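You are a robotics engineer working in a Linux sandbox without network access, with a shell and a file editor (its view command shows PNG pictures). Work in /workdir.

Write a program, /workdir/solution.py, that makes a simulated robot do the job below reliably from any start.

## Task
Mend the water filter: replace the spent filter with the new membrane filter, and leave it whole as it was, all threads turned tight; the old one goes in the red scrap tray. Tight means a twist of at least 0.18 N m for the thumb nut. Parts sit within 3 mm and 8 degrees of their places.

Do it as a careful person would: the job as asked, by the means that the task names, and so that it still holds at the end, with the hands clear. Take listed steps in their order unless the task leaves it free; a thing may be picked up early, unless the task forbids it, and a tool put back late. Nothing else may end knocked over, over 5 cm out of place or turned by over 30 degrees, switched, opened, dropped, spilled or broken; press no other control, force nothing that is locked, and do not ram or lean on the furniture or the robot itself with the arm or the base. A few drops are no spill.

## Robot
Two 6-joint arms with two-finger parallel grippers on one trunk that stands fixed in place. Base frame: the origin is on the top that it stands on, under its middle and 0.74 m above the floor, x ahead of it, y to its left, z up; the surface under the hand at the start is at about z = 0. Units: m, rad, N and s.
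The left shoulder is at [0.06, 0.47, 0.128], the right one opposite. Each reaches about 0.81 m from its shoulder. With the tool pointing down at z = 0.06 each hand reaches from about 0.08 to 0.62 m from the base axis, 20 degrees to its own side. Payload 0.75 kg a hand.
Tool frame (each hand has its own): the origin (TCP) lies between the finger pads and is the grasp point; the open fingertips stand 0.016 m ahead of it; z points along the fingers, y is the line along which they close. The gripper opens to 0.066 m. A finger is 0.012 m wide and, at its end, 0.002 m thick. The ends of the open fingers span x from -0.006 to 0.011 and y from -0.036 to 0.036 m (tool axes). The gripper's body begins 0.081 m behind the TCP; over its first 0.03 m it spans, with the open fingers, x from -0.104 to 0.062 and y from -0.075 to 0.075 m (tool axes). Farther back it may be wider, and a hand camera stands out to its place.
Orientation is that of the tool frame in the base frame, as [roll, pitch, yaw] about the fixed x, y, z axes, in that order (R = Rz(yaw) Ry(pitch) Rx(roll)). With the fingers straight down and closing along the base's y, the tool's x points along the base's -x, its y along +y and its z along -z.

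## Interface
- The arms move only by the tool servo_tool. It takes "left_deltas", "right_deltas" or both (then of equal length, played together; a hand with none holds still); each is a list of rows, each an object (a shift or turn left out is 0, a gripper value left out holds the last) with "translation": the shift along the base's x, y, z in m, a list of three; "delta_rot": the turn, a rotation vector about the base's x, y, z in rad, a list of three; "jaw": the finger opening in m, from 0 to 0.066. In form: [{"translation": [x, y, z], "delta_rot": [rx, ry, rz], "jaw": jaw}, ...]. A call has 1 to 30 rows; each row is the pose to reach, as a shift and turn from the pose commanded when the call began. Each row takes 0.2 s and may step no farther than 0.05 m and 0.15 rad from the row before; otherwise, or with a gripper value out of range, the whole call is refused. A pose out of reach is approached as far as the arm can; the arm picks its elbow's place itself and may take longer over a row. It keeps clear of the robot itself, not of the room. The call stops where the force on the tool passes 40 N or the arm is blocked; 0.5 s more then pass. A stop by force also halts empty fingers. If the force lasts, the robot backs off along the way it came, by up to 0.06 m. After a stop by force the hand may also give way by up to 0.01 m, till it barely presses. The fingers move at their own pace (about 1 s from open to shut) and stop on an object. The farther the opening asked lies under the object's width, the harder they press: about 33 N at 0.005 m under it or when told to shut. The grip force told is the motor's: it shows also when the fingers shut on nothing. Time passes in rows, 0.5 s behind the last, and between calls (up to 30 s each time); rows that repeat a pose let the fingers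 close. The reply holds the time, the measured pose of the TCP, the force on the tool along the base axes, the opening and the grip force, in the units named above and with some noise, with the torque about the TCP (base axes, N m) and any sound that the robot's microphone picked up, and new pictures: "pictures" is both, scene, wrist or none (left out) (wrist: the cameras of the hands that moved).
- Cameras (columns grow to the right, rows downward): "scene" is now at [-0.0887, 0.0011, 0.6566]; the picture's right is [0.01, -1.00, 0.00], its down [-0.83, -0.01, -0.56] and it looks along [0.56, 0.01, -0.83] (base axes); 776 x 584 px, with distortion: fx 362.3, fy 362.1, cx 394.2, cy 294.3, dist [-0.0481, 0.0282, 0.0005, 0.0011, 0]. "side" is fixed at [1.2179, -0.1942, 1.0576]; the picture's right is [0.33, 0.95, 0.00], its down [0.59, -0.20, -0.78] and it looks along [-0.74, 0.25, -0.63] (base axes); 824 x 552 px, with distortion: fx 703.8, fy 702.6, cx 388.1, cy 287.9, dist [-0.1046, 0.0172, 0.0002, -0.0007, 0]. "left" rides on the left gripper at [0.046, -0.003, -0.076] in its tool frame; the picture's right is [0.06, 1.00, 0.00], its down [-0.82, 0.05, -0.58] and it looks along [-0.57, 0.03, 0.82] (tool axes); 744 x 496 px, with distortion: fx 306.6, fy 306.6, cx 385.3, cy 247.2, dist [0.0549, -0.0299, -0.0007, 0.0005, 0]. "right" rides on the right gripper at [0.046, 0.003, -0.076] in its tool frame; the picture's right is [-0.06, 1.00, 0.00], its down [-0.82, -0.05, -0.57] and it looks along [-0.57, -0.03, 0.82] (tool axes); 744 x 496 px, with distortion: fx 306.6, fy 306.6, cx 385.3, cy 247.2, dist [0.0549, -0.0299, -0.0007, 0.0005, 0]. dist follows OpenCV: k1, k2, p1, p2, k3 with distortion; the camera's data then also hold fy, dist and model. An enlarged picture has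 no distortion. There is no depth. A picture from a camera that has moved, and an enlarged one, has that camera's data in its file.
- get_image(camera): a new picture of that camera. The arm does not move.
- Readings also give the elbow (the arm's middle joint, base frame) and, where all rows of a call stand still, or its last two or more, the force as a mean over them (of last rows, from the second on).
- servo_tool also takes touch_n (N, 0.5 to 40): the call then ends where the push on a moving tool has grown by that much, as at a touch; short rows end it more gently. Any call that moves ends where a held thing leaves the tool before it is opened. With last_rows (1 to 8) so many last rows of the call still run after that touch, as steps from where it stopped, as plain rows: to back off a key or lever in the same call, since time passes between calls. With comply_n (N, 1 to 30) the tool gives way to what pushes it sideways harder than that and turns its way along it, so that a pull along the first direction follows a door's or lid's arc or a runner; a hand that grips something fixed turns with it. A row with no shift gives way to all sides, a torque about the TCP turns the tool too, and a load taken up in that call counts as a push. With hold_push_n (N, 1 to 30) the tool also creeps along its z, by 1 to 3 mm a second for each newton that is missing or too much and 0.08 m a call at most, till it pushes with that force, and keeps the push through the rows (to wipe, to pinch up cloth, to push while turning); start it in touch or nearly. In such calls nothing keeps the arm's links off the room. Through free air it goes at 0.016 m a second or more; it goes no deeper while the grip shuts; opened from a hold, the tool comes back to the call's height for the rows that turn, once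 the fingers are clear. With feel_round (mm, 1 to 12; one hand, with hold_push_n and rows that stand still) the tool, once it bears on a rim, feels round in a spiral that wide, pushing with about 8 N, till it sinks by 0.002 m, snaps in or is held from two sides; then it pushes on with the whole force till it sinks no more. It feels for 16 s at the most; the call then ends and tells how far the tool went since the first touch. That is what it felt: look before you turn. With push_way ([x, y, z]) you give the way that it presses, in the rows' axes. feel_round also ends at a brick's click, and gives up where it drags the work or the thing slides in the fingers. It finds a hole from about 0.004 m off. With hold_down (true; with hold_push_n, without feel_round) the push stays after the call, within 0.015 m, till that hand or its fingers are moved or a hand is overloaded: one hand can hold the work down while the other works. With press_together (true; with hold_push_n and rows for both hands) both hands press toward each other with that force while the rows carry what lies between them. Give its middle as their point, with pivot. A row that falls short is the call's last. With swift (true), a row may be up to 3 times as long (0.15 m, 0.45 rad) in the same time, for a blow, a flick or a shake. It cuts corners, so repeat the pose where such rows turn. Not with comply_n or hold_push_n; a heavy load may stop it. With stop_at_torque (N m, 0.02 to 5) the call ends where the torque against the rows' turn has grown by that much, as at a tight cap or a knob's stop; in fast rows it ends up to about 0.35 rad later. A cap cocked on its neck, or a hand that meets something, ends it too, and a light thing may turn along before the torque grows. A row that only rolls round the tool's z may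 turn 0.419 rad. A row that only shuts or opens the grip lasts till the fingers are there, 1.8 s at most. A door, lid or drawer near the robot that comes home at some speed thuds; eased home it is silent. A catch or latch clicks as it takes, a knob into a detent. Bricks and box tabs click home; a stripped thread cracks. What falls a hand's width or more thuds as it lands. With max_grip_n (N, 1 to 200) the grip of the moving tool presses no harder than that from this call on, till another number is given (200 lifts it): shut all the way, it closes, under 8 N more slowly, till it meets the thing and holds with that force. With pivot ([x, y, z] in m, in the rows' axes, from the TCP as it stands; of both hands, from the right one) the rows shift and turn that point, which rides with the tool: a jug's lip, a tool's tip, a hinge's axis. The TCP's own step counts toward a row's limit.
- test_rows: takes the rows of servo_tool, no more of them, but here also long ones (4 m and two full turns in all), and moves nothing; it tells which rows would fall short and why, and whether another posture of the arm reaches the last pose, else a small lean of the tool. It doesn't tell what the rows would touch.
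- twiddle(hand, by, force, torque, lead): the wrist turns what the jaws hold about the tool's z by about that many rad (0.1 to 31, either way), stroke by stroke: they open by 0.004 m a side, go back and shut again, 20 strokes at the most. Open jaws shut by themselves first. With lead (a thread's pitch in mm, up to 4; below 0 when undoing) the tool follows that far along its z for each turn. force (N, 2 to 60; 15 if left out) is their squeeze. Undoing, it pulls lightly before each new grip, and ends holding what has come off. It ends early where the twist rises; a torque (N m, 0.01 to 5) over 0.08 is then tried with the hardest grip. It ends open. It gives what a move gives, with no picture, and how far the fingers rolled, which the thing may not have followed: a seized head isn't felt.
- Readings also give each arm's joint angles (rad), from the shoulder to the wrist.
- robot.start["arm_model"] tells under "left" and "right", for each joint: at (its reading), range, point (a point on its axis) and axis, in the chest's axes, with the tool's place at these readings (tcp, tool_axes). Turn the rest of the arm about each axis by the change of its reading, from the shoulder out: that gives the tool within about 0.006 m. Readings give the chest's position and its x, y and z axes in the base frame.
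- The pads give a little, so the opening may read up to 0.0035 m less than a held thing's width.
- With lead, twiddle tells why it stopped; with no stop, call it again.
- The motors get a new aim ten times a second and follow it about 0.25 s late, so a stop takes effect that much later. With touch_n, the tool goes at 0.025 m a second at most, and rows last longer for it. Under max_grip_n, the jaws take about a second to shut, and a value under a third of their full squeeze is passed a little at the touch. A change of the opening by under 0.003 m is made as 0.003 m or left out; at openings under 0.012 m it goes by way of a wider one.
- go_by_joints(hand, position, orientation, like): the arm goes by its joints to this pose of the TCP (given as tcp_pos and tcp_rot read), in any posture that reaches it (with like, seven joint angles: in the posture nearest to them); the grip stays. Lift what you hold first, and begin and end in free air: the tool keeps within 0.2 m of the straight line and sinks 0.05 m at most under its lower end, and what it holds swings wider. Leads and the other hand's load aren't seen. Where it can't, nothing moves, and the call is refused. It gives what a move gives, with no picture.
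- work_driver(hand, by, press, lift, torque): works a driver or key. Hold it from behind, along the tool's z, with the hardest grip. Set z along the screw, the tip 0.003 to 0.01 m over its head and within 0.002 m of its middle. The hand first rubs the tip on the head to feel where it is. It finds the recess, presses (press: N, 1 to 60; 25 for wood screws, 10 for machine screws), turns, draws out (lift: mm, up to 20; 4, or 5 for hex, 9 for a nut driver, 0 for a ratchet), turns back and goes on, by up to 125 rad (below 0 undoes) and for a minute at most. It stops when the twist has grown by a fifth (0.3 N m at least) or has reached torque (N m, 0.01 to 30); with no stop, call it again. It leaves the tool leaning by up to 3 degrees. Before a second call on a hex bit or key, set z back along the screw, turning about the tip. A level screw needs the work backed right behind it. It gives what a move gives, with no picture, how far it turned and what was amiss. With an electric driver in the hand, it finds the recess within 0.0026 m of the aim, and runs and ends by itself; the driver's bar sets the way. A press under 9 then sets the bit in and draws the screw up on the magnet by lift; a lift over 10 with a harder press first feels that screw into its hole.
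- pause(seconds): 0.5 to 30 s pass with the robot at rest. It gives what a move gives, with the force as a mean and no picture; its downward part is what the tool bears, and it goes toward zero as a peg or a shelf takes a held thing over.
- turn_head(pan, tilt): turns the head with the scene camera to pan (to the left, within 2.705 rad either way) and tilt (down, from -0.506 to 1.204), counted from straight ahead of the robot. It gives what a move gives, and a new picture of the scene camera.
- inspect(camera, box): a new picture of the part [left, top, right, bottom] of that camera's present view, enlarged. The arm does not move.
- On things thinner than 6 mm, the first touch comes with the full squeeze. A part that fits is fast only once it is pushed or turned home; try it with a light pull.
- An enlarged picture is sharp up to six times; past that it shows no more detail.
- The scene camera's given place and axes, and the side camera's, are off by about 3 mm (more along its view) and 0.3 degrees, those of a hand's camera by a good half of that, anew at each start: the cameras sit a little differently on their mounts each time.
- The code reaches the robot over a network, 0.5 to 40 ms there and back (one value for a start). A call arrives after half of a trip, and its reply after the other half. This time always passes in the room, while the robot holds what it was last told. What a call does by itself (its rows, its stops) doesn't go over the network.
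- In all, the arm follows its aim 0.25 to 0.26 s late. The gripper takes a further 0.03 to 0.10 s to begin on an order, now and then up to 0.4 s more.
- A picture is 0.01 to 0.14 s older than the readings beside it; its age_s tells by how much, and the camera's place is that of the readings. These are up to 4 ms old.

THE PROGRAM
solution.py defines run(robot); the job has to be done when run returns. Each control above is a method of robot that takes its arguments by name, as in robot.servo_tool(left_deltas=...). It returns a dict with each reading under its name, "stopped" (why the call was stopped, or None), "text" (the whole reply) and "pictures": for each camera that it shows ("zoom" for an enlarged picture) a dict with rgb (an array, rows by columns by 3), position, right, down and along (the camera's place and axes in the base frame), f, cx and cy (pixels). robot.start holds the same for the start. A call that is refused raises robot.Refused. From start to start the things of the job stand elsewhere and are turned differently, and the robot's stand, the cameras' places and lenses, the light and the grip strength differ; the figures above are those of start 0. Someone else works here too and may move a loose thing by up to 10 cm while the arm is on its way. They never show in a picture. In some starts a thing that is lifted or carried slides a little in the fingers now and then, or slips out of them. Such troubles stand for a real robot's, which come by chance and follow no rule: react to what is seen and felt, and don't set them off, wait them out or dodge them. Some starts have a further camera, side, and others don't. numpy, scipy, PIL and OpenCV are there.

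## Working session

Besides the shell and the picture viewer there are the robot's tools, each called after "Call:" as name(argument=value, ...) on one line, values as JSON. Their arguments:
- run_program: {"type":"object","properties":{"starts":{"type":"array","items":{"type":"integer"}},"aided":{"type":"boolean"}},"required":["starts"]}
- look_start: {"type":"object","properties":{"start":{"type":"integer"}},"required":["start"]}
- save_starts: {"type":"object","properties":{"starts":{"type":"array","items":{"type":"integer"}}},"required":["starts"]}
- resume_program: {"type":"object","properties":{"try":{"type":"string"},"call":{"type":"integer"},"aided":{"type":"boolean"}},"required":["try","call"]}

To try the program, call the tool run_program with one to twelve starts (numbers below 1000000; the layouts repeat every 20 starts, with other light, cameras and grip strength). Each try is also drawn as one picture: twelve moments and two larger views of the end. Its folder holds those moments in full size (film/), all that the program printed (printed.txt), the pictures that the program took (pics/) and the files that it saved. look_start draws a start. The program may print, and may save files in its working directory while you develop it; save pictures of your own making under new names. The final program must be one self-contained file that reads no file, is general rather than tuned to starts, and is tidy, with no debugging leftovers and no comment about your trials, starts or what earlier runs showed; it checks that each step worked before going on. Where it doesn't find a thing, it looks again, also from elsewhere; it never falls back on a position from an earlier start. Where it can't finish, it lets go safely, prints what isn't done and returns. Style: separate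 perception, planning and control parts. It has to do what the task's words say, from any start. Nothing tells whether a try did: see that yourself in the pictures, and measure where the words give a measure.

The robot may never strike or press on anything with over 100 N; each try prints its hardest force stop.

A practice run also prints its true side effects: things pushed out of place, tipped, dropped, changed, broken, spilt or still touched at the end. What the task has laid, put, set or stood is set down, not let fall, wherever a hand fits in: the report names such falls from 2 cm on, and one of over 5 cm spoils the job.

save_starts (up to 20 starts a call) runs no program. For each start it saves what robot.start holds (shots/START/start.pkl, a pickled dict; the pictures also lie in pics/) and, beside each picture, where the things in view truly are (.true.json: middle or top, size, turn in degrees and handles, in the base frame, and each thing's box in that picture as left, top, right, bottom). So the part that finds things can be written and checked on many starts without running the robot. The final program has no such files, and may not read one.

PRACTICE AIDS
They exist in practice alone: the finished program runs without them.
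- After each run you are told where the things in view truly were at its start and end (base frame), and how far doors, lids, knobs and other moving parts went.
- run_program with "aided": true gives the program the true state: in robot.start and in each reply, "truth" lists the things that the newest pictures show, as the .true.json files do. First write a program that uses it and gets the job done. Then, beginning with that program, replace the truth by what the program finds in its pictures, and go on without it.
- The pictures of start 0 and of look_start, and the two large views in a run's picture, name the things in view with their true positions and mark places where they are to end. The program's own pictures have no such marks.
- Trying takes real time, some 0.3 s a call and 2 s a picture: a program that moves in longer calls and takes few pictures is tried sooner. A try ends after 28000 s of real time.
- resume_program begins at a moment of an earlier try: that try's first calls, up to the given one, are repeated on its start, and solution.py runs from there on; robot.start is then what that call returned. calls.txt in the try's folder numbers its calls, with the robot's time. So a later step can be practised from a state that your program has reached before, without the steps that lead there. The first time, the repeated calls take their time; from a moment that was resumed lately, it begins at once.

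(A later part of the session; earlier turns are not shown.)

Call:
run_program(starts=[40,41,42,43,44,45,46,47,48,49,50,57], aided=true)

```text
start 40: the program ran to its end; ended at 1314 s after 1059 calls; force stops 3, the hardest at 40 N; side effects: none; picture: runs/011_start40/film.png
truly, at the start (base frame, m): sediment filter middle [0.32, 0.09, 0.098], turned -90.0 degrees; carbon filter middle [0.32, 0.027, 0.098], turned -90.0 degrees; new membrane filter middle [0.31, -0.265, 0.084], turned -90.0 degrees; polishing filter middle [0.32, -0.099, 0.098], turned -90.0 degrees; clamp bar middle [0.32, -0.005, 0.153], turned -90.0 degrees; thumb nut middle [0.32, 0.145, 0.166], turned -90.0 degrees; pipe link middle [0.32, 0.058, 0.175], turned -90.0 degrees; thumb nut middle [0.32, -0.155, 0.166], turned -90.0 degrees; pipe link middle [0.32, -0.068, 0.175], turned -90.0 degrees; spent filter middle [0.32, -0.036, 0.098], turned -90.0 degrees; filter scrap top [0.31, 0.263, 0.013], turned -90.0 degrees; filter rack middle [0.32, -0.005, 0.093], turned -90.0 degrees; blue kit board middle [0.31, -0.005, 0.012], turned -90.0 degrees; red scrap tray middle [0.31, 0.263, 0.027], turned -90.0 degrees
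truly, at the end (base frame, m): sediment filter middle [0.318, 0.09, 0.098], turned -89.0 degrees; carbon filter middle [0.318, 0.026, 0.098], turned -90.0 degrees; new membrane filter middle [0.317, -0.037, 0.098], turned -90.0 degrees; polishing filter middle [0.318, -0.099, 0.098], turned -90.0 degrees; clamp bar middle [0.318, -0.004, 0.153], turned -90.0 degrees; thumb nut middle [0.318, 0.145, 0.166], turned -84.0 degrees; pipe link middle [0.318, 0.058, 0.175], turned -89.0 degrees; thumb nut middle [0.318, -0.155, 0.166], turned -176.0 degrees; pipe link middle [0.318, -0.068, 0.175], turned -89.0 degrees; spent filter middle [0.31, 0.267, 0.088], turned -90.0 degrees; filter scrap top [0.31, 0.263, 0.013], turned -90.0 degrees; red scrap tray middle [0.31, 0.263, 0.027], turned -90.0 degrees; filter leaflet middle [0.583, 0.344, 0.133], turned -91.0 degrees
While trying to put the new filter in: the right arm was stopped in row 6 (right hand): the held thing left the tool; the commanded pose is now the measured one.
While trying to put the clamp bar back: the right hand cannot reach [ 0.318 -0.003  0.198].
While trying to put the clamp bar back: the right arm was stopped in row 3 (right hand): the force on the tool passed its limit at 40 N (the readings are from after the stop); the commanded pose is now the measured one.
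While trying to put the clamp bar back: the right arm was stopped in row 3 (right hand): the force on the tool passed its limit at 40 N (the readings are from after the stop); the commanded pose is now the measured one.
While trying to put the clamp bar back: the right arm was stopped in row 4 (right hand): the force on the tool passed its limit at 40 N (the readings are from after the stop); the commanded pose is now the measured one.
While trying to put the right thumb nut on: the right thumb nut is not seen in its place.
The right thumb nut is tight: 0.33 N m.
The left thumb nut is tight: 0.34 N m.
While trying to recheck: the right arm was stopped in row 4 (right hand): the held thing left the tool; the commanded pose is now the measured one.
The right thumb nut is tight: 0.34 N m.
calls 1059 clock 1314.1 real 5856

start 41: the program ran to its end; ended at 1002 s after 769 calls; force stops 0; side effects: none; picture: runs/011_start41/film.png
truly, at the start (base frame, m): sediment filter middle [0.27, 0.09, 0.098], turned -90.0 degrees; carbon filter middle [0.27, 0.027, 0.098], turned -90.0 degrees; new membrane filter middle [0.26, -0.265, 0.084], turned -90.0 degrees; polishing filter middle [0.27, -0.099, 0.098], turned -90.0 degrees; clamp bar middle [0.27, -0.005, 0.153], turned -90.0 degrees; thumb nut middle [0.27, 0.145, 0.166], turned -90.0 degrees; pipe link middle [0.27, 0.058, 0.175], turned -90.0 degrees; thumb nut middle [0.27, -0.155, 0.166], turned -90.0 degrees; pipe link middle [0.27, -0.068, 0.175], turned -90.0 degrees; spent filter middle [0.27, -0.036, 0.098], turned -90.0 degrees; filter scrap top [0.26, 0.263, 0.013], turned -90.0 degrees; filter rack middle [0.27, -0.005, 0.093], turned -90.0 degrees; blue kit board middle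 [0.26, -0.005, 0.012], turned -90.0 degrees; red scrap tray middle [0.26, 0.263, 0.027], turned -90.0 degrees; filter leaflet middle [0.535, 0.318, 0.133], turned -91.0 degrees
truly, at the end (base frame, m): sediment filter middle [0.272, 0.089, 0.098], turned -91.0 degrees; carbon filter middle [0.271, 0.026, 0.098], turned -91.0 degrees; new membrane filter middle [0.27, -0.037, 0.098], turned -91.0 degrees; polishing filter middle [0.269, -0.1, 0.098], turned -91.0 degrees; clamp bar middle [0.271, -0.004, 0.153], turned -91.0 degrees; thumb nut middle [0.272, 0.145, 0.166], turned -79.0 degrees; pipe link middle [0.271, 0.058, 0.175], turned -91.0 degrees; thumb nut middle [0.269, -0.155, 0.166], turned 150.0 degrees; pipe link middle [0.27, -0.068, 0.175], turned -90.0 degrees; spent filter middle [0.259, 0.265, 0.088], turned -91.0 degrees; filter scrap top [0.26, 0.263, 0.013], turned -90.0 degrees; red scrap tray middle [0.26, 0.263, 0.027], turned -90.0 degrees; filter leaflet middle [0.535, 0.318, 0.133], turned -91.0 degrees
The right thumb nut is tight: 0.35 N m.
The left thumb nut is tight: 0.36 N m.
The right thumb nut is tight: 0.37 N m.
calls 769 clock 1002.2 real 4417

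start 42: the program ran to its end; ended at 1004 s after 780 calls; force stops 0; side effects: none; picture: runs/011_start42/film.png
truly, at the start (base frame, m): sediment filter middle [0.32, 0.09, 0.098], turned -90.0 degrees; carbon filter middle [0.32, 0.027, 0.098], turned -90.0 degrees; new membrane filter middle [0.31, -0.265, 0.084], turned -90.0 degrees; polishing filter middle [0.32, -0.099, 0.098], turned -90.0 degrees; clamp bar middle [0.32, -0.005, 0.153], turned -90.0 degrees; thumb nut middle [0.32, 0.145, 0.166], turned -90.0 degrees; pipe link middle [0.32, 0.058, 0.175], turned -90.0 degrees; thumb nut middle [0.32, -0.155, 0.166], turned -90.0 degrees; pipe link middle [0.32, -0.068, 0.175], turned -90.0 degrees; spent filter middle [0.32, -0.036, 0.098], turned -90.0 degrees; filter scrap top [0.31, 0.263, 0.013], turned -90.0 degrees; filter rack middle [0.32, -0.005, 0.093], turned -90.0 degrees; red scrap tray middle [0.31, 0.263, 0.027], turned -90.0 degrees; blue kit board middle [0.31, -0.005, 0.012], turned -90.0 degrees; filter leaflet middle [0.565, 0.325, 0.133], turned -90.0 degrees
truly, at the end (base frame, m): sediment filter middle [0.321, 0.089, 0.098], turned -90.0 degrees; carbon filter middle [0.321, 0.026, 0.098], turned -90.0 degrees; new membrane filter middle [0.321, -0.038, 0.098], turned -90.0 degrees; polishing filter middle [0.321, -0.1, 0.098], turned -90.0 degrees; clamp bar middle [0.322, -0.007, 0.153], turned -90.0 degrees; thumb nut middle [0.32, 0.145, 0.166], turned -75.0 degrees; pipe link middle [0.321, 0.058, 0.175], turned -89.0 degrees; thumb nut middle [0.322, -0.155, 0.166], turned 166.0 degrees; pipe link middle [0.321, -0.068, 0.175], turned -89.0 degrees; spent filter middle [0.31, 0.27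, 0.088], turned -91.0 degrees; filter scrap top [0.31, 0.263, 0.013], turned -90.0 degrees; red scrap tray middle [0.31, 0.263, 0.027], turned -90.0 degrees; filter leaflet middle [0.565, 0.325, 0.133], turned -90.0 degrees
The right thumb nut is tight: 0.35 N m.
The left thumb nut is tight: 0.35 N m.
The right thumb nut is tight: 0.33 N m.
calls 780 clock 1004.1 real 4662

start 43: the program ran to its end; ended at 1031 s after 776 calls; force stops 0; side effects: none; picture: runs/011_start43/film.png
truly, at the start (base frame, m): sediment filter middle [0.32, 0.09, 0.098], turned -90.0 degrees; carbon filter middle [0.32, 0.027, 0.098], turned -90.0 degrees; new membrane filter middle [0.31, -0.265, 0.084], turned -90.0 degrees; polishing filter middle [0.32, -0.099, 0.098], turned -90.0 degrees; clamp bar middle [0.32, -0.005, 0.153], turned -90.0 degrees; thumb nut middle [0.32, 0.145, 0.166], turned -90.0 degrees; pipe link middle [0.32, 0.058, 0.175], turned -90.0 degrees; thumb nut middle [0.32, -0.155, 0.166], turned -90.0 degrees; pipe link middle [0.32, -0.068, 0.175], turned -90.0 degrees; spent filter middle [0.32, -0.036, 0.098], turned -90.0 degrees; filter scrap top [0.31, 0.263, 0.013], turned -90.0 degrees; filter rack middle [0.32, -0.005, 0.093], turned -90.0 degrees; blue kit board middle [0.31, -0.005, 0.012], turned -90.0 degrees; red scrap tray middle [0.31, 0.263, 0.027], turned -90.0 degrees; filter leaflet middle [0.576, 0.331, 0.133], turned -92.0 degrees
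truly, at the end (base frame, m): sediment filter middle [0.32, 0.089, 0.098], turned -90.0 degrees; carbon filter middle [0.32, 0.026, 0.098], turned -90.0 degrees; new membrane filter middle [0.319, -0.036, 0.098], turned -89.0 degrees; polishing filter middle [0.319, -0.099, 0.098], turned -90.0 degrees; clamp bar middle [0.319, -0.006, 0.153], turned -90.0 degrees; thumb nut middle [0.32, 0.145, 0.166], turned -66.0 degrees; pipe link middle [0.32, 0.058, 0.175], turned -90.0 degrees; thumb nut middle [0.319, -0.155, 0.166], turned 148.0 degrees; pipe link middle [0.319, -0.068, 0.175], turned -90.0 degrees; spent filter middle [0.314, 0.269, 0.088], turned -90.0 degrees; filter scrap top [0.31, 0.263, 0.013], turned -90.0 degrees; red scrap tray middle [0.31, 0.263, 0.027], turned -90.0 degrees; filter leaflet middle [0.576, 0.331, 0.133], turned -92.0 degrees
The right thumb nut is tight: 0.34 N m.
The left thumb nut is tight: 0.35 N m.
The right thumb nut is tight: 0.44 N m.
calls 776 clock 1030.8 real 4676

start 44: the program ran to its end; ended at 653 s after 387 calls; force stops 0; side effects: none; picture: runs/011_start44/film.png
truly, at the start (base frame, m): sediment filter middle [0.32, 0.04, 0.098], turned -90.0 degrees; carbon filter middle [0.32, -0.023, 0.098], turned -90.0 degrees; new membrane filter middle [0.31, -0.315, 0.084], turned -90.0 degrees; polishing filter middle [0.32, -0.149, 0.098], turned -90.0 degrees; clamp bar middle [0.32, -0.055, 0.153], turned -90.0 degrees; thumb nut middle [0.32, 0.095, 0.166], turned -90.0 degrees; pipe link middle [0.32, 0.008, 0.175], turned -90.0 degrees; thumb nut middle [0.32, -0.205, 0.166], turned -90.0 degrees; pipe link middle [0.32, -0.118, 0.175], turned -90.0 degrees; spent filter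 middle [0.32, -0.086, 0.098], turned -90.0 degrees; filter scrap top [0.31, 0.213, 0.013], turned -90.0 degrees; filter rack middle [0.32, -0.055, 0.093], turned -90.0 degrees; blue kit board middle [0.31, -0.055, 0.012], turned -90.0 degrees; filter leaflet middle [0.575, 0.299, 0.133], turned -88.0 degrees; red scrap tray middle [0.31, 0.213, 0.027], turned -90.0 degrees
truly, at the end (base frame, m): sediment filter middle [0.319, 0.04, 0.098], turned -90.0 degrees; carbon filter middle [0.319, -0.023, 0.098], turned -90.0 degrees; new membrane filter middle [0.31, -0.315, 0.084], turned -90.0 degrees; polishing filter middle [0.319, -0.149, 0.098], turned -90.0 degrees; clamp bar middle [0.199, -0.086, 0.014], turned -90.0 degrees; thumb nut middle [0.35, 0.347, 0.009], turned -44.0 degrees; pipe link middle [0.17, 0.141, 0.026], turned -90.0 degrees; thumb nut middle [0.347, -0.464, 0.009], turned -135.0 degrees; pipe link middle [0.108, -0.276, 0.017], turned -91.0 degrees; spent filter middle [0.319, -0.086, 0.098], turned -90.0 degrees; filter scrap top [0.31, 0.213, 0.013], turned -90.0 degrees; red scrap tray middle [0.31, 0.213, 0.027], turned -90.0 degrees; filter leaflet middle [0.575, 0.299, 0.133], turned -88.0 degrees; filter rack middle [0.319, -0.055, 0.093], turned -90.0 degrees; blue kit board middle [0.31, -0.055, 0.012], turned -90.0 degrees
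While trying to pull the left pipe link off: the left pipe link is not seen in its place.
While trying to pull the left pipe link off: the left pipe link is not seen in its place.
While trying to pull the left pipe link off: the left pipe link is not seen in its place.
While trying to pull the left pipe link off: the left pipe link is not seen in its place.
While trying to unscrew the right thumb nut: the right thumb nut is not seen in its place.
While trying to put the spent filter in the scrap tray: the spent filter is not seen in its place.
While trying to put the spent filter in the scrap tray: the spent filter is not seen in its place.
While trying to put the spent filter in the scrap tray: the spent filter is not seen in its place.
While trying to put the spent filter in the scrap tray: the spent filter is not seen in its place.
While trying to put the spent filter in the scrap tray: the spent filter is not seen in its place.
While trying to put the spent filter in the scrap tray: the spent filter is not seen in its place.
FAILED 6 put the spent filter in the scrap tray
calls 387 clock 652.9 real 2663

start 45: the program ran to its end; ended at 968 s after 739 calls; force stops 0; side effects: none; picture: runs/011_start45/film.png
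truly, at the start (base frame, m): sediment filter middle [0.32, 0.09, 0.098], turned -90.0 degrees; carbon filter middle [0.32, 0.027, 0.098], turned -90.0 degrees; new membrane filter middle [0.31, -0.265, 0.084], turned -90.0 degrees; polishing filter middle [0.32, -0.099, 0.098], turned -90.0 degrees; clamp bar middle [0.32, -0.005, 0.153], turned -90.0 degrees; thumb nut middle [0.32, 0.145, 0.166], turned -90.0 degrees; pipe link middle [0.32, 0.058, 0.175], turned -90.0 degrees; thumb nut middle [0.32, -0.155, 0.166], turned -90.0 degrees; pipe link middle [0.32, -0.068, 0.175], turned -90.0 degrees; spent filter middle [0.32, -0.036, 0.098], turned -90.0 degrees; filter scrap top [0.31, 0.263, 0.013], turned -90.0 degrees; filter rack middle [0.32, -0.005, 0.093], turned -90.0 degrees; blue kit board middle [0.31, -0.005, 0.012], turned -90.0 degrees; red scrap tray middle [0.31, 0.263, 0.027], turned -90.0 degrees; filter leaflet middle [0.574, 0.324, 0.133], turned -92.0 degrees
truly, at the end (base frame, m): sediment filter middle [0.319, 0.09, 0.098], turned -90.0 degrees; carbon filter middle [0.32, 0.027, 0.098], turned -90.0 degrees; new membrane filter middle [0.32, -0.036, 0.098], turned -89.0 degrees; polishing filter middle [0.32, -0.099, 0.098], turned -90.0 degrees; clamp bar middle [0.321, -0.004, 0.153], turned -90.0 degrees; thumb nut middle [0.319, 0.146, 0.166], turned -75.0 degrees; pipe link middle [0.32, 0.059, 0.175], turned -90.0 degrees; thumb nut middle [0.32, -0.154, 0.166], turned 167.0 degrees; pipe link middle [0.32, -0.067, 0.175], turned -89.0 degrees; spent filter middle [0.312, 0.267, 0.088], turned -90.0 degrees; filter scrap top [0.31, 0.263, 0.013], turned -90.0 degrees; red scrap tray middle [0.31, 0.263, 0.027], turned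 -90.0 degrees; filter leaflet middle [0.574, 0.324, 0.133], turned -92.0 degrees
The right thumb nut is tight: 0.34 N m.
The left thumb nut is tight: 0.34 N m.
The right thumb nut is tight: 0.35 N m.
calls 739 clock 968.0 real 4421

start 46: the program ran to its end; ended at 997 s after 757 calls; force stops 0; side effects: none; picture: runs/011_start46/film.png
truly, at the start (base frame, m): sediment filter middle [0.32, 0.09, 0.098], turned -90.0 degrees; carbon filter middle [0.32, 0.027, 0.098], turned -90.0 degrees; new membrane filter middle [0.31, -0.265, 0.084], turned -90.0 degrees; polishing filter middle [0.32, -0.099, 0.098], turned -90.0 degrees; clamp bar middle [0.32, -0.005, 0.153], turned -90.0 degrees; thumb nut middle [0.32, 0.145, 0.166], turned -90.0 degrees; pipe link middle [0.32, 0.058, 0.175], turned -90.0 degrees; thumb nut middle [0.32, -0.155, 0.166], turned -90.0 degrees; pipe link middle [0.32, -0.068, 0.175], turned -90.0 degrees; spent filter middle [0.32, -0.036, 0.098], turned -90.0 degrees; filter scrap top [0.31, 0.263, 0.013], turned -90.0 degrees; filter rack middle [0.32, -0.005, 0.093], turned -90.0 degrees; blue kit board middle [0.31, -0.005, 0.012], turned -90.0 degrees; red scrap tray middle [0.31, 0.263, 0.027], turned -90.0 degrees; filter leaflet middle [0.575, 0.345, 0.133], turned -93.0 degrees
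truly, at the end (base frame, m): sediment filter middle [0.32, 0.091, 0.098], turned -90.0 degrees; carbon filter middle [0.321, 0.028, 0.098], turned -90.0 degrees; new membrane filter middle [0.321, -0.035, 0.098], turned -89.0 degrees; polishing filter middle [0.32, -0.098, 0.098], turned -90.0 degrees; clamp bar middle [0.321, -0.003, 0.153], turned -90.0 degrees; thumb nut middle [0.32, 0.146, 0.166], turned -75.0 degrees; pipe link middle [0.32, 0.059, 0.175], turned -90.0 degrees; thumb nut middle [0.321, -0.154, 0.166], turned -164.0 degrees; pipe link middle [0.321, -0.067, 0.175], turned -91.0 degrees; spent filter middle [0.31, 0.264, 0.088], turned -91.0 degrees; filter scrap top [0.31, 0.263, 0.013], turned -90.0 degrees; red scrap tray middle [0.31, 0.263, 0.027], turned -90.0 degrees; filter leaflet middle [0.575, 0.345, 0.133], turned -93.0 degrees
The right thumb nut is tight: 0.29 N m.
The left thumb nut is tight: 0.33 N m.
The right thumb nut is tight: 0.32 N m.
calls 757 clock 996.9 real 4524

start 47: the program ran to its end; ended at 1053 s after 783 calls; force stops 0; side effects: none; picture: runs/011_start47/film.png
truly, at the start (base frame, m): sediment filter middle [0.32, 0.09, 0.098], turned -90.0 degrees; carbon filter middle [0.32, 0.027, 0.098], turned -90.0 degrees; new membrane filter middle [0.31, -0.265, 0.084], turned -90.0 degrees; polishing filter middle [0.32, -0.099, 0.098], turned -90.0 degrees; clamp bar middle [0.32, -0.005, 0.153], turned -90.0 degrees; thumb nut middle [0.32, 0.145, 0.166], turned -90.0 degrees; pipe link middle [0.32, 0.058, 0.175], turned -90.0 degrees; thumb nut middle [0.32, -0.155, 0.166], turned -90.0 degrees; pipe link middle [0.32, -0.068, 0.175], turned -90.0 degrees; spent filter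 middle [0.32, -0.036, 0.098], turned -90.0 degrees; filter scrap top [0.31, 0.263, 0.013], turned -90.0 degrees; filter rack middle [0.32, -0.005, 0.093], turned -90.0 degrees; blue kit board middle [0.31, -0.005, 0.012], turned -90.0 degrees; red scrap tray middle [0.31, 0.263, 0.027], turned -90.0 degrees; filter leaflet middle [0.568, 0.344, 0.133], turned -91.0 degrees
truly, at the end (base frame, m): sediment filter middle [0.313, 0.09, 0.098], turned -91.0 degrees; carbon filter middle [0.312, 0.027, 0.098], turned -91.0 degrees; new membrane filter middle [0.311, -0.037, 0.098], turned -90.0 degrees; polishing filter middle [0.31, -0.099, 0.098], turned -91.0 degrees; clamp bar middle [0.312, -0.006, 0.153], turned -91.0 degrees; thumb nut middle [0.314, 0.145, 0.166], turned -75.0 degrees; pipe link middle [0.313, 0.058, 0.175], turned -90.0 degrees; thumb nut middle [0.309, -0.155, 0.166], turned 165.0 degrees; pipe link middle [0.311, -0.068, 0.175], turned -90.0 degrees; spent filter middle [0.311, 0.262, 0.088], turned -91.0 degrees; filter scrap top [0.31, 0.263, 0.013], turned -90.0 degrees; red scrap tray middle [0.31, 0.263, 0.027], turned -90.0 degrees; filter leaflet middle [0.568, 0.344, 0.133], turned -91.0 degrees
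The right thumb nut is tight: 0.44 N m.
The left thumb nut is tight: 0.33 N m.
While trying to recheck: the right arm was stopped in row 5 (right hand): the held thing left the tool; the commanded pose is now the measured one.
While trying to recheck: the right thumb nut is not in the fingers.
While trying to recheck: the right arm was stopped in row 3 (right hand): the held thing left the tool; the commanded pose is now the measured one.
While trying to recheck: the right thumb nut is not in the fingers.
While trying to recheck: the right arm was stopped in row 1 (right hand): the held thing left the tool; the commanded pose is now the measured one.
While trying to recheck: the right thumb nut is not in the fingers.
While trying to push the left pipe link on: the right arm was stopped in row 4 (right hand): the held thing left the tool; the commanded pose is now the measured one.
calls 783 clock 1052.8 real 4778

start 48: the program ran to its end; ended at 1043 s after 810 calls; force stops 0; side effects: none; picture: runs/011_start48/film.png
truly, at the start (base frame, m): sediment filter middle [0.32, 0.09, 0.098], turned -90.0 degrees; carbon filter middle [0.32, 0.027, 0.098], turned -90.0 degrees; new membrane filter middle [0.358, -0.29, 0.084], turned -23.0 degrees; polishing filter middle [0.32, -0.099, 0.098], turned -90.0 degrees; clamp bar middle [0.32, -0.005, 0.153], turned -90.0 degrees; thumb nut middle [0.32, 0.145, 0.166], turned -90.0 degrees; pipe link middle [0.32, 0.058, 0.175], turned -90.0 degrees; thumb nut middle [0.32, -0.155, 0.166], turned -90.0 degrees; pipe link middle [0.32, -0.068, 0.175], turned -90.0 degrees; spent filter middle [0.32, -0.036, 0.098], turned -90.0 degrees; filter scrap top [0.31, 0.263, 0.013], turned -90.0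 degrees; filter rack middle [0.32, -0.005, 0.093], turned -90.0 degrees; blue kit board middle [0.31, -0.005, 0.012], turned -90.0 degrees; red scrap tray middle [0.31, 0.263, 0.027], turned -90.0 degrees; filter leaflet middle [0.581, 0.314, 0.133], turned -90.0 degrees
truly, at the end (base frame, m): sediment filter middle [0.322, 0.09, 0.098], turned -90.0 degrees; carbon filter middle [0.322, 0.027, 0.098], turned -90.0 degrees; new membrane filter middle [0.321, -0.037, 0.098], turned -90.0 degrees; polishing filter middle [0.321, -0.099, 0.098], turned -90.0 degrees; clamp bar middle [0.322, -0.005, 0.153], turned -90.0 degrees; thumb nut middle [0.322, 0.145, 0.166], turned -76.0 degrees; pipe link middle [0.322, 0.058, 0.175], turned -90.0 degrees; thumb nut middle [0.321, -0.155, 0.166], turned 152.0 degrees; pipe link middle [0.321, -0.068, 0.175], turned -90.0 degrees; spent filter middle [0.306, 0.265, 0.088], turned -91.0 degrees; filter scrap top [0.31, 0.263, 0.013], turned -90.0 degrees; red scrap tray middle [0.31, 0.263, 0.027], turned -90.0 degrees; filter leaflet middle [0.581, 0.314, 0.133], turned -90.0 degrees
The right thumb nut is tight: 0.32 N m.
While trying to put the left thumb nut on: the left thumb nut is not seen in its place.
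The left thumb nut is tight: 0.33 N m.
The right thumb nut is tight: 0.39 N m.
calls 810 clock 1043.1 real 4706

start 49: the program ran to its end; ended at 1019 s after 772 calls; force stops 0; side effects: none; picture: runs/011_start49/film.png
truly, at the start (base frame, m): sediment filter middle [0.32, 0.09, 0.098], turned -90.0 degrees; carbon filter middle [0.32, 0.027, 0.098], turned -90.0 degrees; new membrane filter middle [0.31, -0.265, 0.084], turned -90.0 degrees; polishing filter middle [0.32, -0.099, 0.098], turned -90.0 degrees; clamp bar middle [0.32, -0.005, 0.153], turned -90.0 degrees; thumb nut middle [0.32, 0.145, 0.166], turned -90.0 degrees; pipe link middle [0.32, 0.058, 0.175], turned -90.0 degrees; thumb nut middle [0.32, -0.155, 0.166], turned -90.0 degrees; pipe link middle [0.32, -0.068, 0.175], turned -90.0 degrees; spent filter middle [0.32, -0.036, 0.098], turned -90.0 degrees; filter scrap top [0.31, 0.263, 0.013], turned -90.0 degrees; filter rack middle [0.32, -0.005, 0.093], turned -90.0 degrees; blue kit board middle [0.31, -0.005, 0.012], turned -90.0 degrees; red scrap tray middle [0.31, 0.263, 0.027], turned -90.0 degrees; filter leaflet middle [0.574, 0.324, 0.133], turned -89.0 degrees
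truly, at the end (base frame, m): sediment filter middle [0.321, 0.09, 0.098], turned -90.0 degrees; carbon filter middle [0.32, 0.027, 0.098], turned -91.0 degrees; new membrane filter middle [0.32, -0.036, 0.098], turned -91.0 degrees; polishing filter middle [0.32, -0.099, 0.098], turned -90.0 degrees; clamp bar middle [0.321, -0.004, 0.153], turned -90.0 degrees; thumb nut middle [0.321, 0.145, 0.166], turned -77.0 degrees; pipe link middle [0.321, 0.058, 0.175], turned -90.0 degrees; thumb nut middle [0.32, -0.155, 0.166], turned -179.0 degrees; pipe link middle [0.32, -0.068, 0.175], turned -90.0 degrees; spent filter middle [0.31, 0.266, 0.088], turned -90.0 degrees; filter scrap top [0.311, 0.263, 0.013], turned -90.0 degrees; red scrap tray middle [0.311, 0.263, 0.027], turned -90.0 degrees; filter leaflet middle [0.574, 0.324, 0.133], turned -89.0 degrees
The right thumb nut is tight: 0.33 N m.
The left thumb nut is tight: 0.35 N m.
The right thumb nut is tight: 0.33 N m.
calls 772 clock 1019.1 real 4508

start 50: the program ran to its end; ended at 981 s after 751 calls; force stops 0; side effects: none; picture: runs/011_start50/film.png
truly, at the start (base frame, m): sediment filter middle [0.32, 0.09, 0.098], turned -90.0 degrees; carbon filter middle [0.32, 0.027, 0.098], turned -90.0 degrees; new membrane filter middle [0.31, -0.265, 0.084], turned -90.0 degrees; polishing filter middle [0.32, -0.099, 0.098], turned -90.0 degrees; clamp bar middle [0.32, -0.005, 0.153], turned -90.0 degrees; thumb nut middle [0.32, 0.145, 0.166], turned -90.0 degrees; pipe link middle [0.32, 0.058, 0.175], turned -90.0 degrees; thumb nut middle [0.32, -0.155, 0.166], turned -90.0 degrees; pipe link middle [0.32, -0.068, 0.175], turned -90.0 degrees; spent filter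 middle [0.32, -0.036, 0.098], turned -90.0 degrees; filter scrap top [0.31, 0.263, 0.013], turned -90.0 degrees; filter rack middle [0.32, -0.005, 0.093], turned -90.0 degrees; blue kit board middle [0.31, -0.005, 0.012], turned -90.0 degrees; red scrap tray middle [0.31, 0.263, 0.027], turned -90.0 degrees
truly, at the end (base frame, m): sediment filter middle [0.319, 0.09, 0.098], turned -90.0 degrees; carbon filter middle [0.319, 0.027, 0.098], turned -90.0 degrees; new membrane filter middle [0.318, -0.037, 0.098], turned -91.0 degrees; polishing filter middle [0.318, -0.099, 0.098], turned -90.0 degrees; clamp bar middle [0.319, -0.006, 0.153], turned -90.0 degrees; thumb nut middle [0.319, 0.145, 0.166], turned -78.0 degrees; pipe link middle [0.319, 0.058, 0.175], turned -90.0 degrees; thumb nut middle [0.318, -0.155, 0.166], turned 161.0 degrees; pipe link middle [0.318, -0.068, 0.175], turned -90.0 degrees; spent filter middle [0.31, 0.263, 0.088], turned -91.0 degrees; filter scrap top [0.31, 0.263, 0.013], turned -90.0 degrees; red scrap tray middle [0.31, 0.263, 0.027], turned -90.0 degrees; filter leaflet middle [0.572, 0.347, 0.133], turned -89.0 degrees
The right thumb nut is tight: 0.33 N m.
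The left thumb nut is tight: 0.34 N m.
The right thumb nut is tight: 0.36 N m.
calls 751 clock 980.6 real 4561

start 57: the program ran to its end; ended at 1011 s after 783 calls; force stops 0; side effects: none; picture: runs/011_start57/film.png
truly, at the start (base frame, m): sediment filter middle [0.32, 0.09, 0.098], turned -90.0 degrees; carbon filter middle [0.32, 0.027, 0.098], turned -90.0 degrees; new membrane filter middle [0.354, -0.233, 0.084], turned 38.0 degrees; polishing filter middle [0.32, -0.099, 0.098], turned -90.0 degrees; clamp bar middle [0.32, -0.005, 0.153], turned -90.0 degrees; thumb nut middle [0.32, 0.145, 0.166], turned -90.0 degrees; pipe link middle [0.32, 0.058, 0.175], turned -90.0 degrees; thumb nut middle [0.32, -0.155, 0.166], turned -90.0 degrees; pipe link middle [0.32, -0.068, 0.175], turned -90.0 degrees; spent filter middle [0.32, -0.036, 0.098], turned -90.0 degrees; filter scrap top [0.31, 0.263, 0.013], turned -90.0 degrees; filter rack middle [0.32, -0.005, 0.093], turned -90.0 degrees; blue kit board middle [0.31, -0.005, 0.012], turned -90.0 degrees; red scrap tray middle [0.31, 0.263, 0.027], turned -90.0 degrees; filter leaflet middle [0.58, 0.315, 0.133], turned -89.0 degrees
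truly, at the end (base frame, m): sediment filter middle [0.321, 0.089, 0.098], turned -90.0 degrees; carbon filter middle [0.32, 0.026, 0.098], turned -90.0 degrees; new membrane filter middle [0.319, -0.037, 0.098], turned -91.0 degrees; polishing filter middle [0.319, -0.099, 0.098], turned -90.0 degrees; clamp bar middle [0.32, -0.006, 0.153], turned -90.0 degrees; thumb nut middle [0.321, 0.145, 0.166], turned -77.0 degrees; pipe link middle [0.32, 0.058, 0.175], turned -90.0 degrees; thumb nut middle [0.319, -0.155, 0.166], turned -176.0 degrees; pipe link middle [0.32, -0.068, 0.175], turned -90.0 degrees; spent filter middle [0.308, 0.266, 0.088], turned -91.0 degrees; filter scrap top [0.31, 0.263, 0.013], turned -90.0 degrees; red scrap tray middle [0.31, 0.263, 0.027], turned -90.0 degrees; filter leaflet middle [0.58, 0.315, 0.133], turned -89.0 degrees
The right thumb nut is tight: 0.32 N m.
The left thumb nut is tight: 0.30 N m.
The right thumb nut is tight: 0.34 N m.
calls 783 clock 1011.4 real 4545
```

```bash
cd /workdir; grep -v " push \| settle \| wind \| move \| grip " runs/011_start44/trace.txt | awk '/===== 2/,/===== 3/' | cut -c1-190 | head -30; echo ...; grep -v " push \| settle \| wind \| move \| grip " runs/011_start44/trace.txt | awk '/===== 6/,0' | cut -c1-190 | head -20
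```

```text
#38 t47 ===== 2 pull the left pipe link off
#40 t55 r go [-82.4 -319.4 300.0] miss [-0.1 -0.3 -0.0][-0.1 0.2 -0.2] q [ 0.54 -0.49  1.8  -0.06  1.82  0.5 ] lean 0
#41 t60 l go [0.6 60.4 227.7] miss [-0.9 0.4 2.7][-0.5 -0.1 -0.3] q [ 1.    0.56  0.78  0.09  1.65 -0.58] lean 9
#42 t60 l look True 0.65/431 corr [8.5 -3.1 -4.3][0.2 0.6 -0.1] | left pipe link err[-1.0 2.3 -0.1] z157.9 tilt 0.0/0 yaw 0.2/0 0.31/39;
#43 t60 l look True 0.68/474 corr [-0.0 0.0 -0.0][0.0 0.0 -0.0] | left pipe link err[-1.4 2.1 -0.1] z157.9 tilt 0.0/0 yaw 0.3/0 0.30/36;
#43 t60 PRINT While trying to pull the left pipe link off: the left pipe link is not seen in its place.
#45 t68 l go [-81.3 417.7 300.0] miss [-0.3 0.8 -0.0][0.1 0.4 -0.1] q [ 0.5  -0.48  1.8  -0.    1.8   0.47] lean 0
#48 t68    find True fitted left pipe link err[-0.0 -0.3 -0.1] z157.9 tilt 0.0/0 yaw 0.2/0
#48 t68    recovered
#49 t78 l go [-0.4 62.2 230.8] miss [-0.2 -1.5 -0.7][0.1 -0.2 -0.0] q [ 1.03  0.6   0.69  0.05  1.77 -0.56] lean 5
#50 t78 l look True 0.68/513 corr [-1.2 1.0 -1.0][0.1 0.3 0.1] | left pipe link err[-1.7 -1.6 -0.2] z157.8 tilt 0.0/0 yaw 0.2/0 0.22/32;
#51 t78 l look True 0.68/512 corr [-0.0 0.0 -0.0][0.0 0.0 0.0] | left pipe link err[-1.7 -1.7 -0.2] z157.8 tilt 0.0/0 yaw 0.2/0 0.26/37;
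#51 t78 PRINT While trying to pull the left pipe link off: the left pipe link is not seen in its place.
#53 t84 l go [-79.3 420.8 300.3] miss [-1.7 1.3 -0.3][0.1 0.5 0.3] q [ 0.5  -0.48  1.79 -0.    1.8   0.46] lean 0
#56 t84    find True fitted left pipe link err[0.0 -0.3 -0.2] z157.8 tilt 0.0/0 yaw 0.2/0
#56 t84    recovered
#57 t94 l go [-0.5 61.4 230.4] miss [0.0 -0.7 -0.4][0.1 0.1 0.0] q [ 1.03  0.6   0.68  0.04  1.77 -0.56] lean 5
#58 t94 l look True 0.74/555 corr [-0.8 0.8 -0.5][0.0 0.3 0.0] | left pipe link err[-1.9 -4.3 -0.2] z157.8 tilt 0.0/0 yaw 0.4/0 0.27/39;
#59 t94 l look True 0.75/559 corr [-0.0 0.0 -0.0][0.0 0.0 -0.0] | left pipe link err[-1.8 -4.6 -0.2] z157.8 tilt 0.0/0 yaw 0.4/0 0.33/47;
#59 t94 PRINT While trying to pull the left pipe link off: the left pipe link is not seen in its place.
#61 t102 l go [-79.4 424.5 300.0] miss [-1.3 0.4 -0.0][0.0 0.2 0.1] q [ 0.5  -0.48  1.79 -0.    1.81  0.46] lean 0
#64 t102    find True fitted left pipe link err[0.1 -0.3 -0.3] z157.7 tilt 0.0/0 yaw 0.2/0
#64 t102    recovered
#65 t112 l go [-0.0 60.2 228.2] miss [-0.3 0.4 1.7][-0.0 -0.2 -0.2] q [ 1.03  0.61  0.66  0.05  1.78 -0.55] lean 5
#66 t112 l look True 0.75/556 corr [-0.1 0.8 -0.3][0.1 0.1 0.0] | left pipe link err[-1.8 -4.9 -0.3] z157.7 tilt 0.0/0 yaw 0.3/0 0.30/44;
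#67 t112 l look True 0.76/561 corr [-0.0 0.0 -0.0][0.0 0.0 -0.0] | left pipe link err[-1.8 -5.3 -0.3] z157.7 tilt 0.0/0 yaw 0.4/0 0.28/40;
#67 t112 PRINT While trying to pull the left pipe link off: the left pipe link is not seen in its place.
#69 t119 l go [-80.2 425.3 299.8] miss [-0.5 0.5 0.2][-0.1 0.2 0.1] q [ 0.5  -0.48  1.8  -0.    1.81  0.47] lean 0
#72 t119    find True fitted left pipe link err[-0.1 -0.3 -0.1] z157.9 tilt 0.0/0 yaw 0.2/0
#72 t119    recovered
...
#316 t451 ===== 6 put the spent filter in the scrap tray
#317 t457 r go [-81.1 -319.3 301.9] miss [-0.5 0.4 -1.9][0.1 0.2 0.1] q [ 0.54 -0.49  1.79 -0.06  1.83  0.51] lean 0
#318 t463 l go [-1.9 -30.9 215.0] miss [1.3 0.7 0.3][0.0 -0.1 -0.1] q [ 1.15  0.64  0.73 -0.05  1.33  0.07] lean 25
#319 t463 l look True 0.51/360 corr [0.2 1.6 0.4][0.2 -0.1 -0.0] | spent filter err[1.3 -0.4 -0.5] z23.0 tilt 0.0/0 yaw 0.3/0 0.06/7;
#320 t463 l look True 0.52/362 corr [0.0 0.0 0.0][0.0 -0.0 -0.0] | spent filter err[0.7 -0.3 -0.5] z23.0 tilt 0.0/0 yaw 0.1/0 0.06/8;
#320 t463 PRINT While trying to put the spent filter in the scrap tray: the spent filter is not seen in its place.
#322 t469 l go [-79.4 419.9 299.5] miss [-1.6 1.2 0.5][0.2 -0.3 0.0] q [ 0.5  -0.47  1.79  0.    1.81  0.47] lean 0
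#325 t469    find False lost spent filter err[0.7 -0.3 -0.5] z23.0 tilt 0.0/0 yaw 0.1/0
#326 t477 r go [-40.1 -31.1 219.8] miss [0.5 -0.3 0.2][0.1 0.1 0.1] q [ 1.08  0.3   1.21 -0.06  1.63  1.05] lean 0
#327 t477 r look True 0.85/664 corr [0.2 0.1 -0.1][-0.0 0.0 -0.1] |
#327 t477    find False lost spent filter err[0.7 -0.3 -0.5] z23.0 tilt 0.0/0 yaw 0.1/0
#328 t485 r go [0.5 -71.0 219.8] miss [-0.6 -0.6 0.2][-0.3 -0.0 -0.1] q [ 0.95  0.25  1.28 -0.05  1.6  -0.65] lean 0
#329 t485 r look True 0.86/736 corr [-0.0 -0.2 -0.0][-0.1 0.1 0.0] |
#329 t485    find True fitted spent filter err[0.6 0.4 -1.2] z22.3 tilt 0.0/0 yaw 0.3/0
#329 t485    recovered
#330 t494 r go [-80.7 -319.9 300.6] miss [-0.0 0.6 -0.6][0.2 0.1 0.1] q [ 0.54 -0.49  1.8  -0.06  1.82  0.51] lean 0
#331 t499 l go [-1.6 -30.0 216.4] miss [1.0 0.3 -1.9][0.1 0.3 -0.1] q [ 1.15  0.63  0.74 -0.06  1.32  0.08] lean 25
#332 t499 l look True 0.58/401 corr [-0.2 1.6 0.1][0.1 -0.0 -0.1] | spent filter err[-0.0 0.5 -1.2] z22.3 tilt 0.0/0 yaw 0.1/0 0.07/8;
#333 t499 l look True 0.58/402 corr [0.0 0.0 0.0][-0.0 -0.0 -0.0] | spent filter err[-0.1 0.4 -1.2] z22.3 tilt 0.0/0 yaw 0.1/0 0.04/5;
#333 t499 PRINT While trying to put the spent filter in the scrap tray: the spent filter is not seen in its place.
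```

```bash
cd /workdir && ls && wc -l src/* && ls runs | tail -30 && cat build.sh
```

```text
__pycache__
ba.py
build.sh
ck
dev.py
kin0.py
mock.py
mont.py
pics
plot.py
relook.py
runs
shots
solution.py
src
src_old
src_v1
src_v2
start0
t1.py
t10.py
t11.py
t12.py
t13.py
t14.py
t15.py
t16.py
t17.py
t18.py
t19.py
t2.py
t20.py
t21.py
t22.py
t23.py
t24.py
t25.py
t26.py
t27.py
t28.py
t3.py
t30.py
t31.py
t32.py
t33.py
t34.py
t4.py
t40.py
t41.py
t42.py
t43.py
t44.py
t5.py
t6.py
t7.py
t8.py
t9.py
v
   247 src/a_geom.py
   121 src/b_kit.py
   297 src/c_vision.py
   293 src/d_scene.py
   339 src/e_arm.py
   211 src/f_plan.py
   336 src/g_hand.py
   352 src/h_job.py
    11 src/i_run.py
    32 src/x_exp.py
   104 src/z_dev.py
  2343 total
008_start8
009_start20
009_start21
009_start22
009_start23
009_start24
009_start25
009_start26
009_start27
009_start28
009_start31
009_start36
009_start37
010_start1000
010_start1002
010_start2006
010_start3000
010_start3006
011_start40
011_start41
011_start42
011_start43
011_start44
011_start45
011_start46
011_start47
011_start48
011_start49
011_start50
011_start57
#!/bin/bash
# build.sh dev [until] | final
cd /workdir/src; cat a_geom.py b_kit.py c_vision.py d_scene.py e_arm.py f_plan.py g_hand.py h_job.py > ../solution.py
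if [ "$1" = dev ]; then cat z_dev.py $3 >> ../solution.py; printf "def run(robot): dev_run(robot,${2:-99})\n" >> ../solution.py; else cat i_run.py >> ../solution.py; fi
python3 -m py_compile ../solution.py
```

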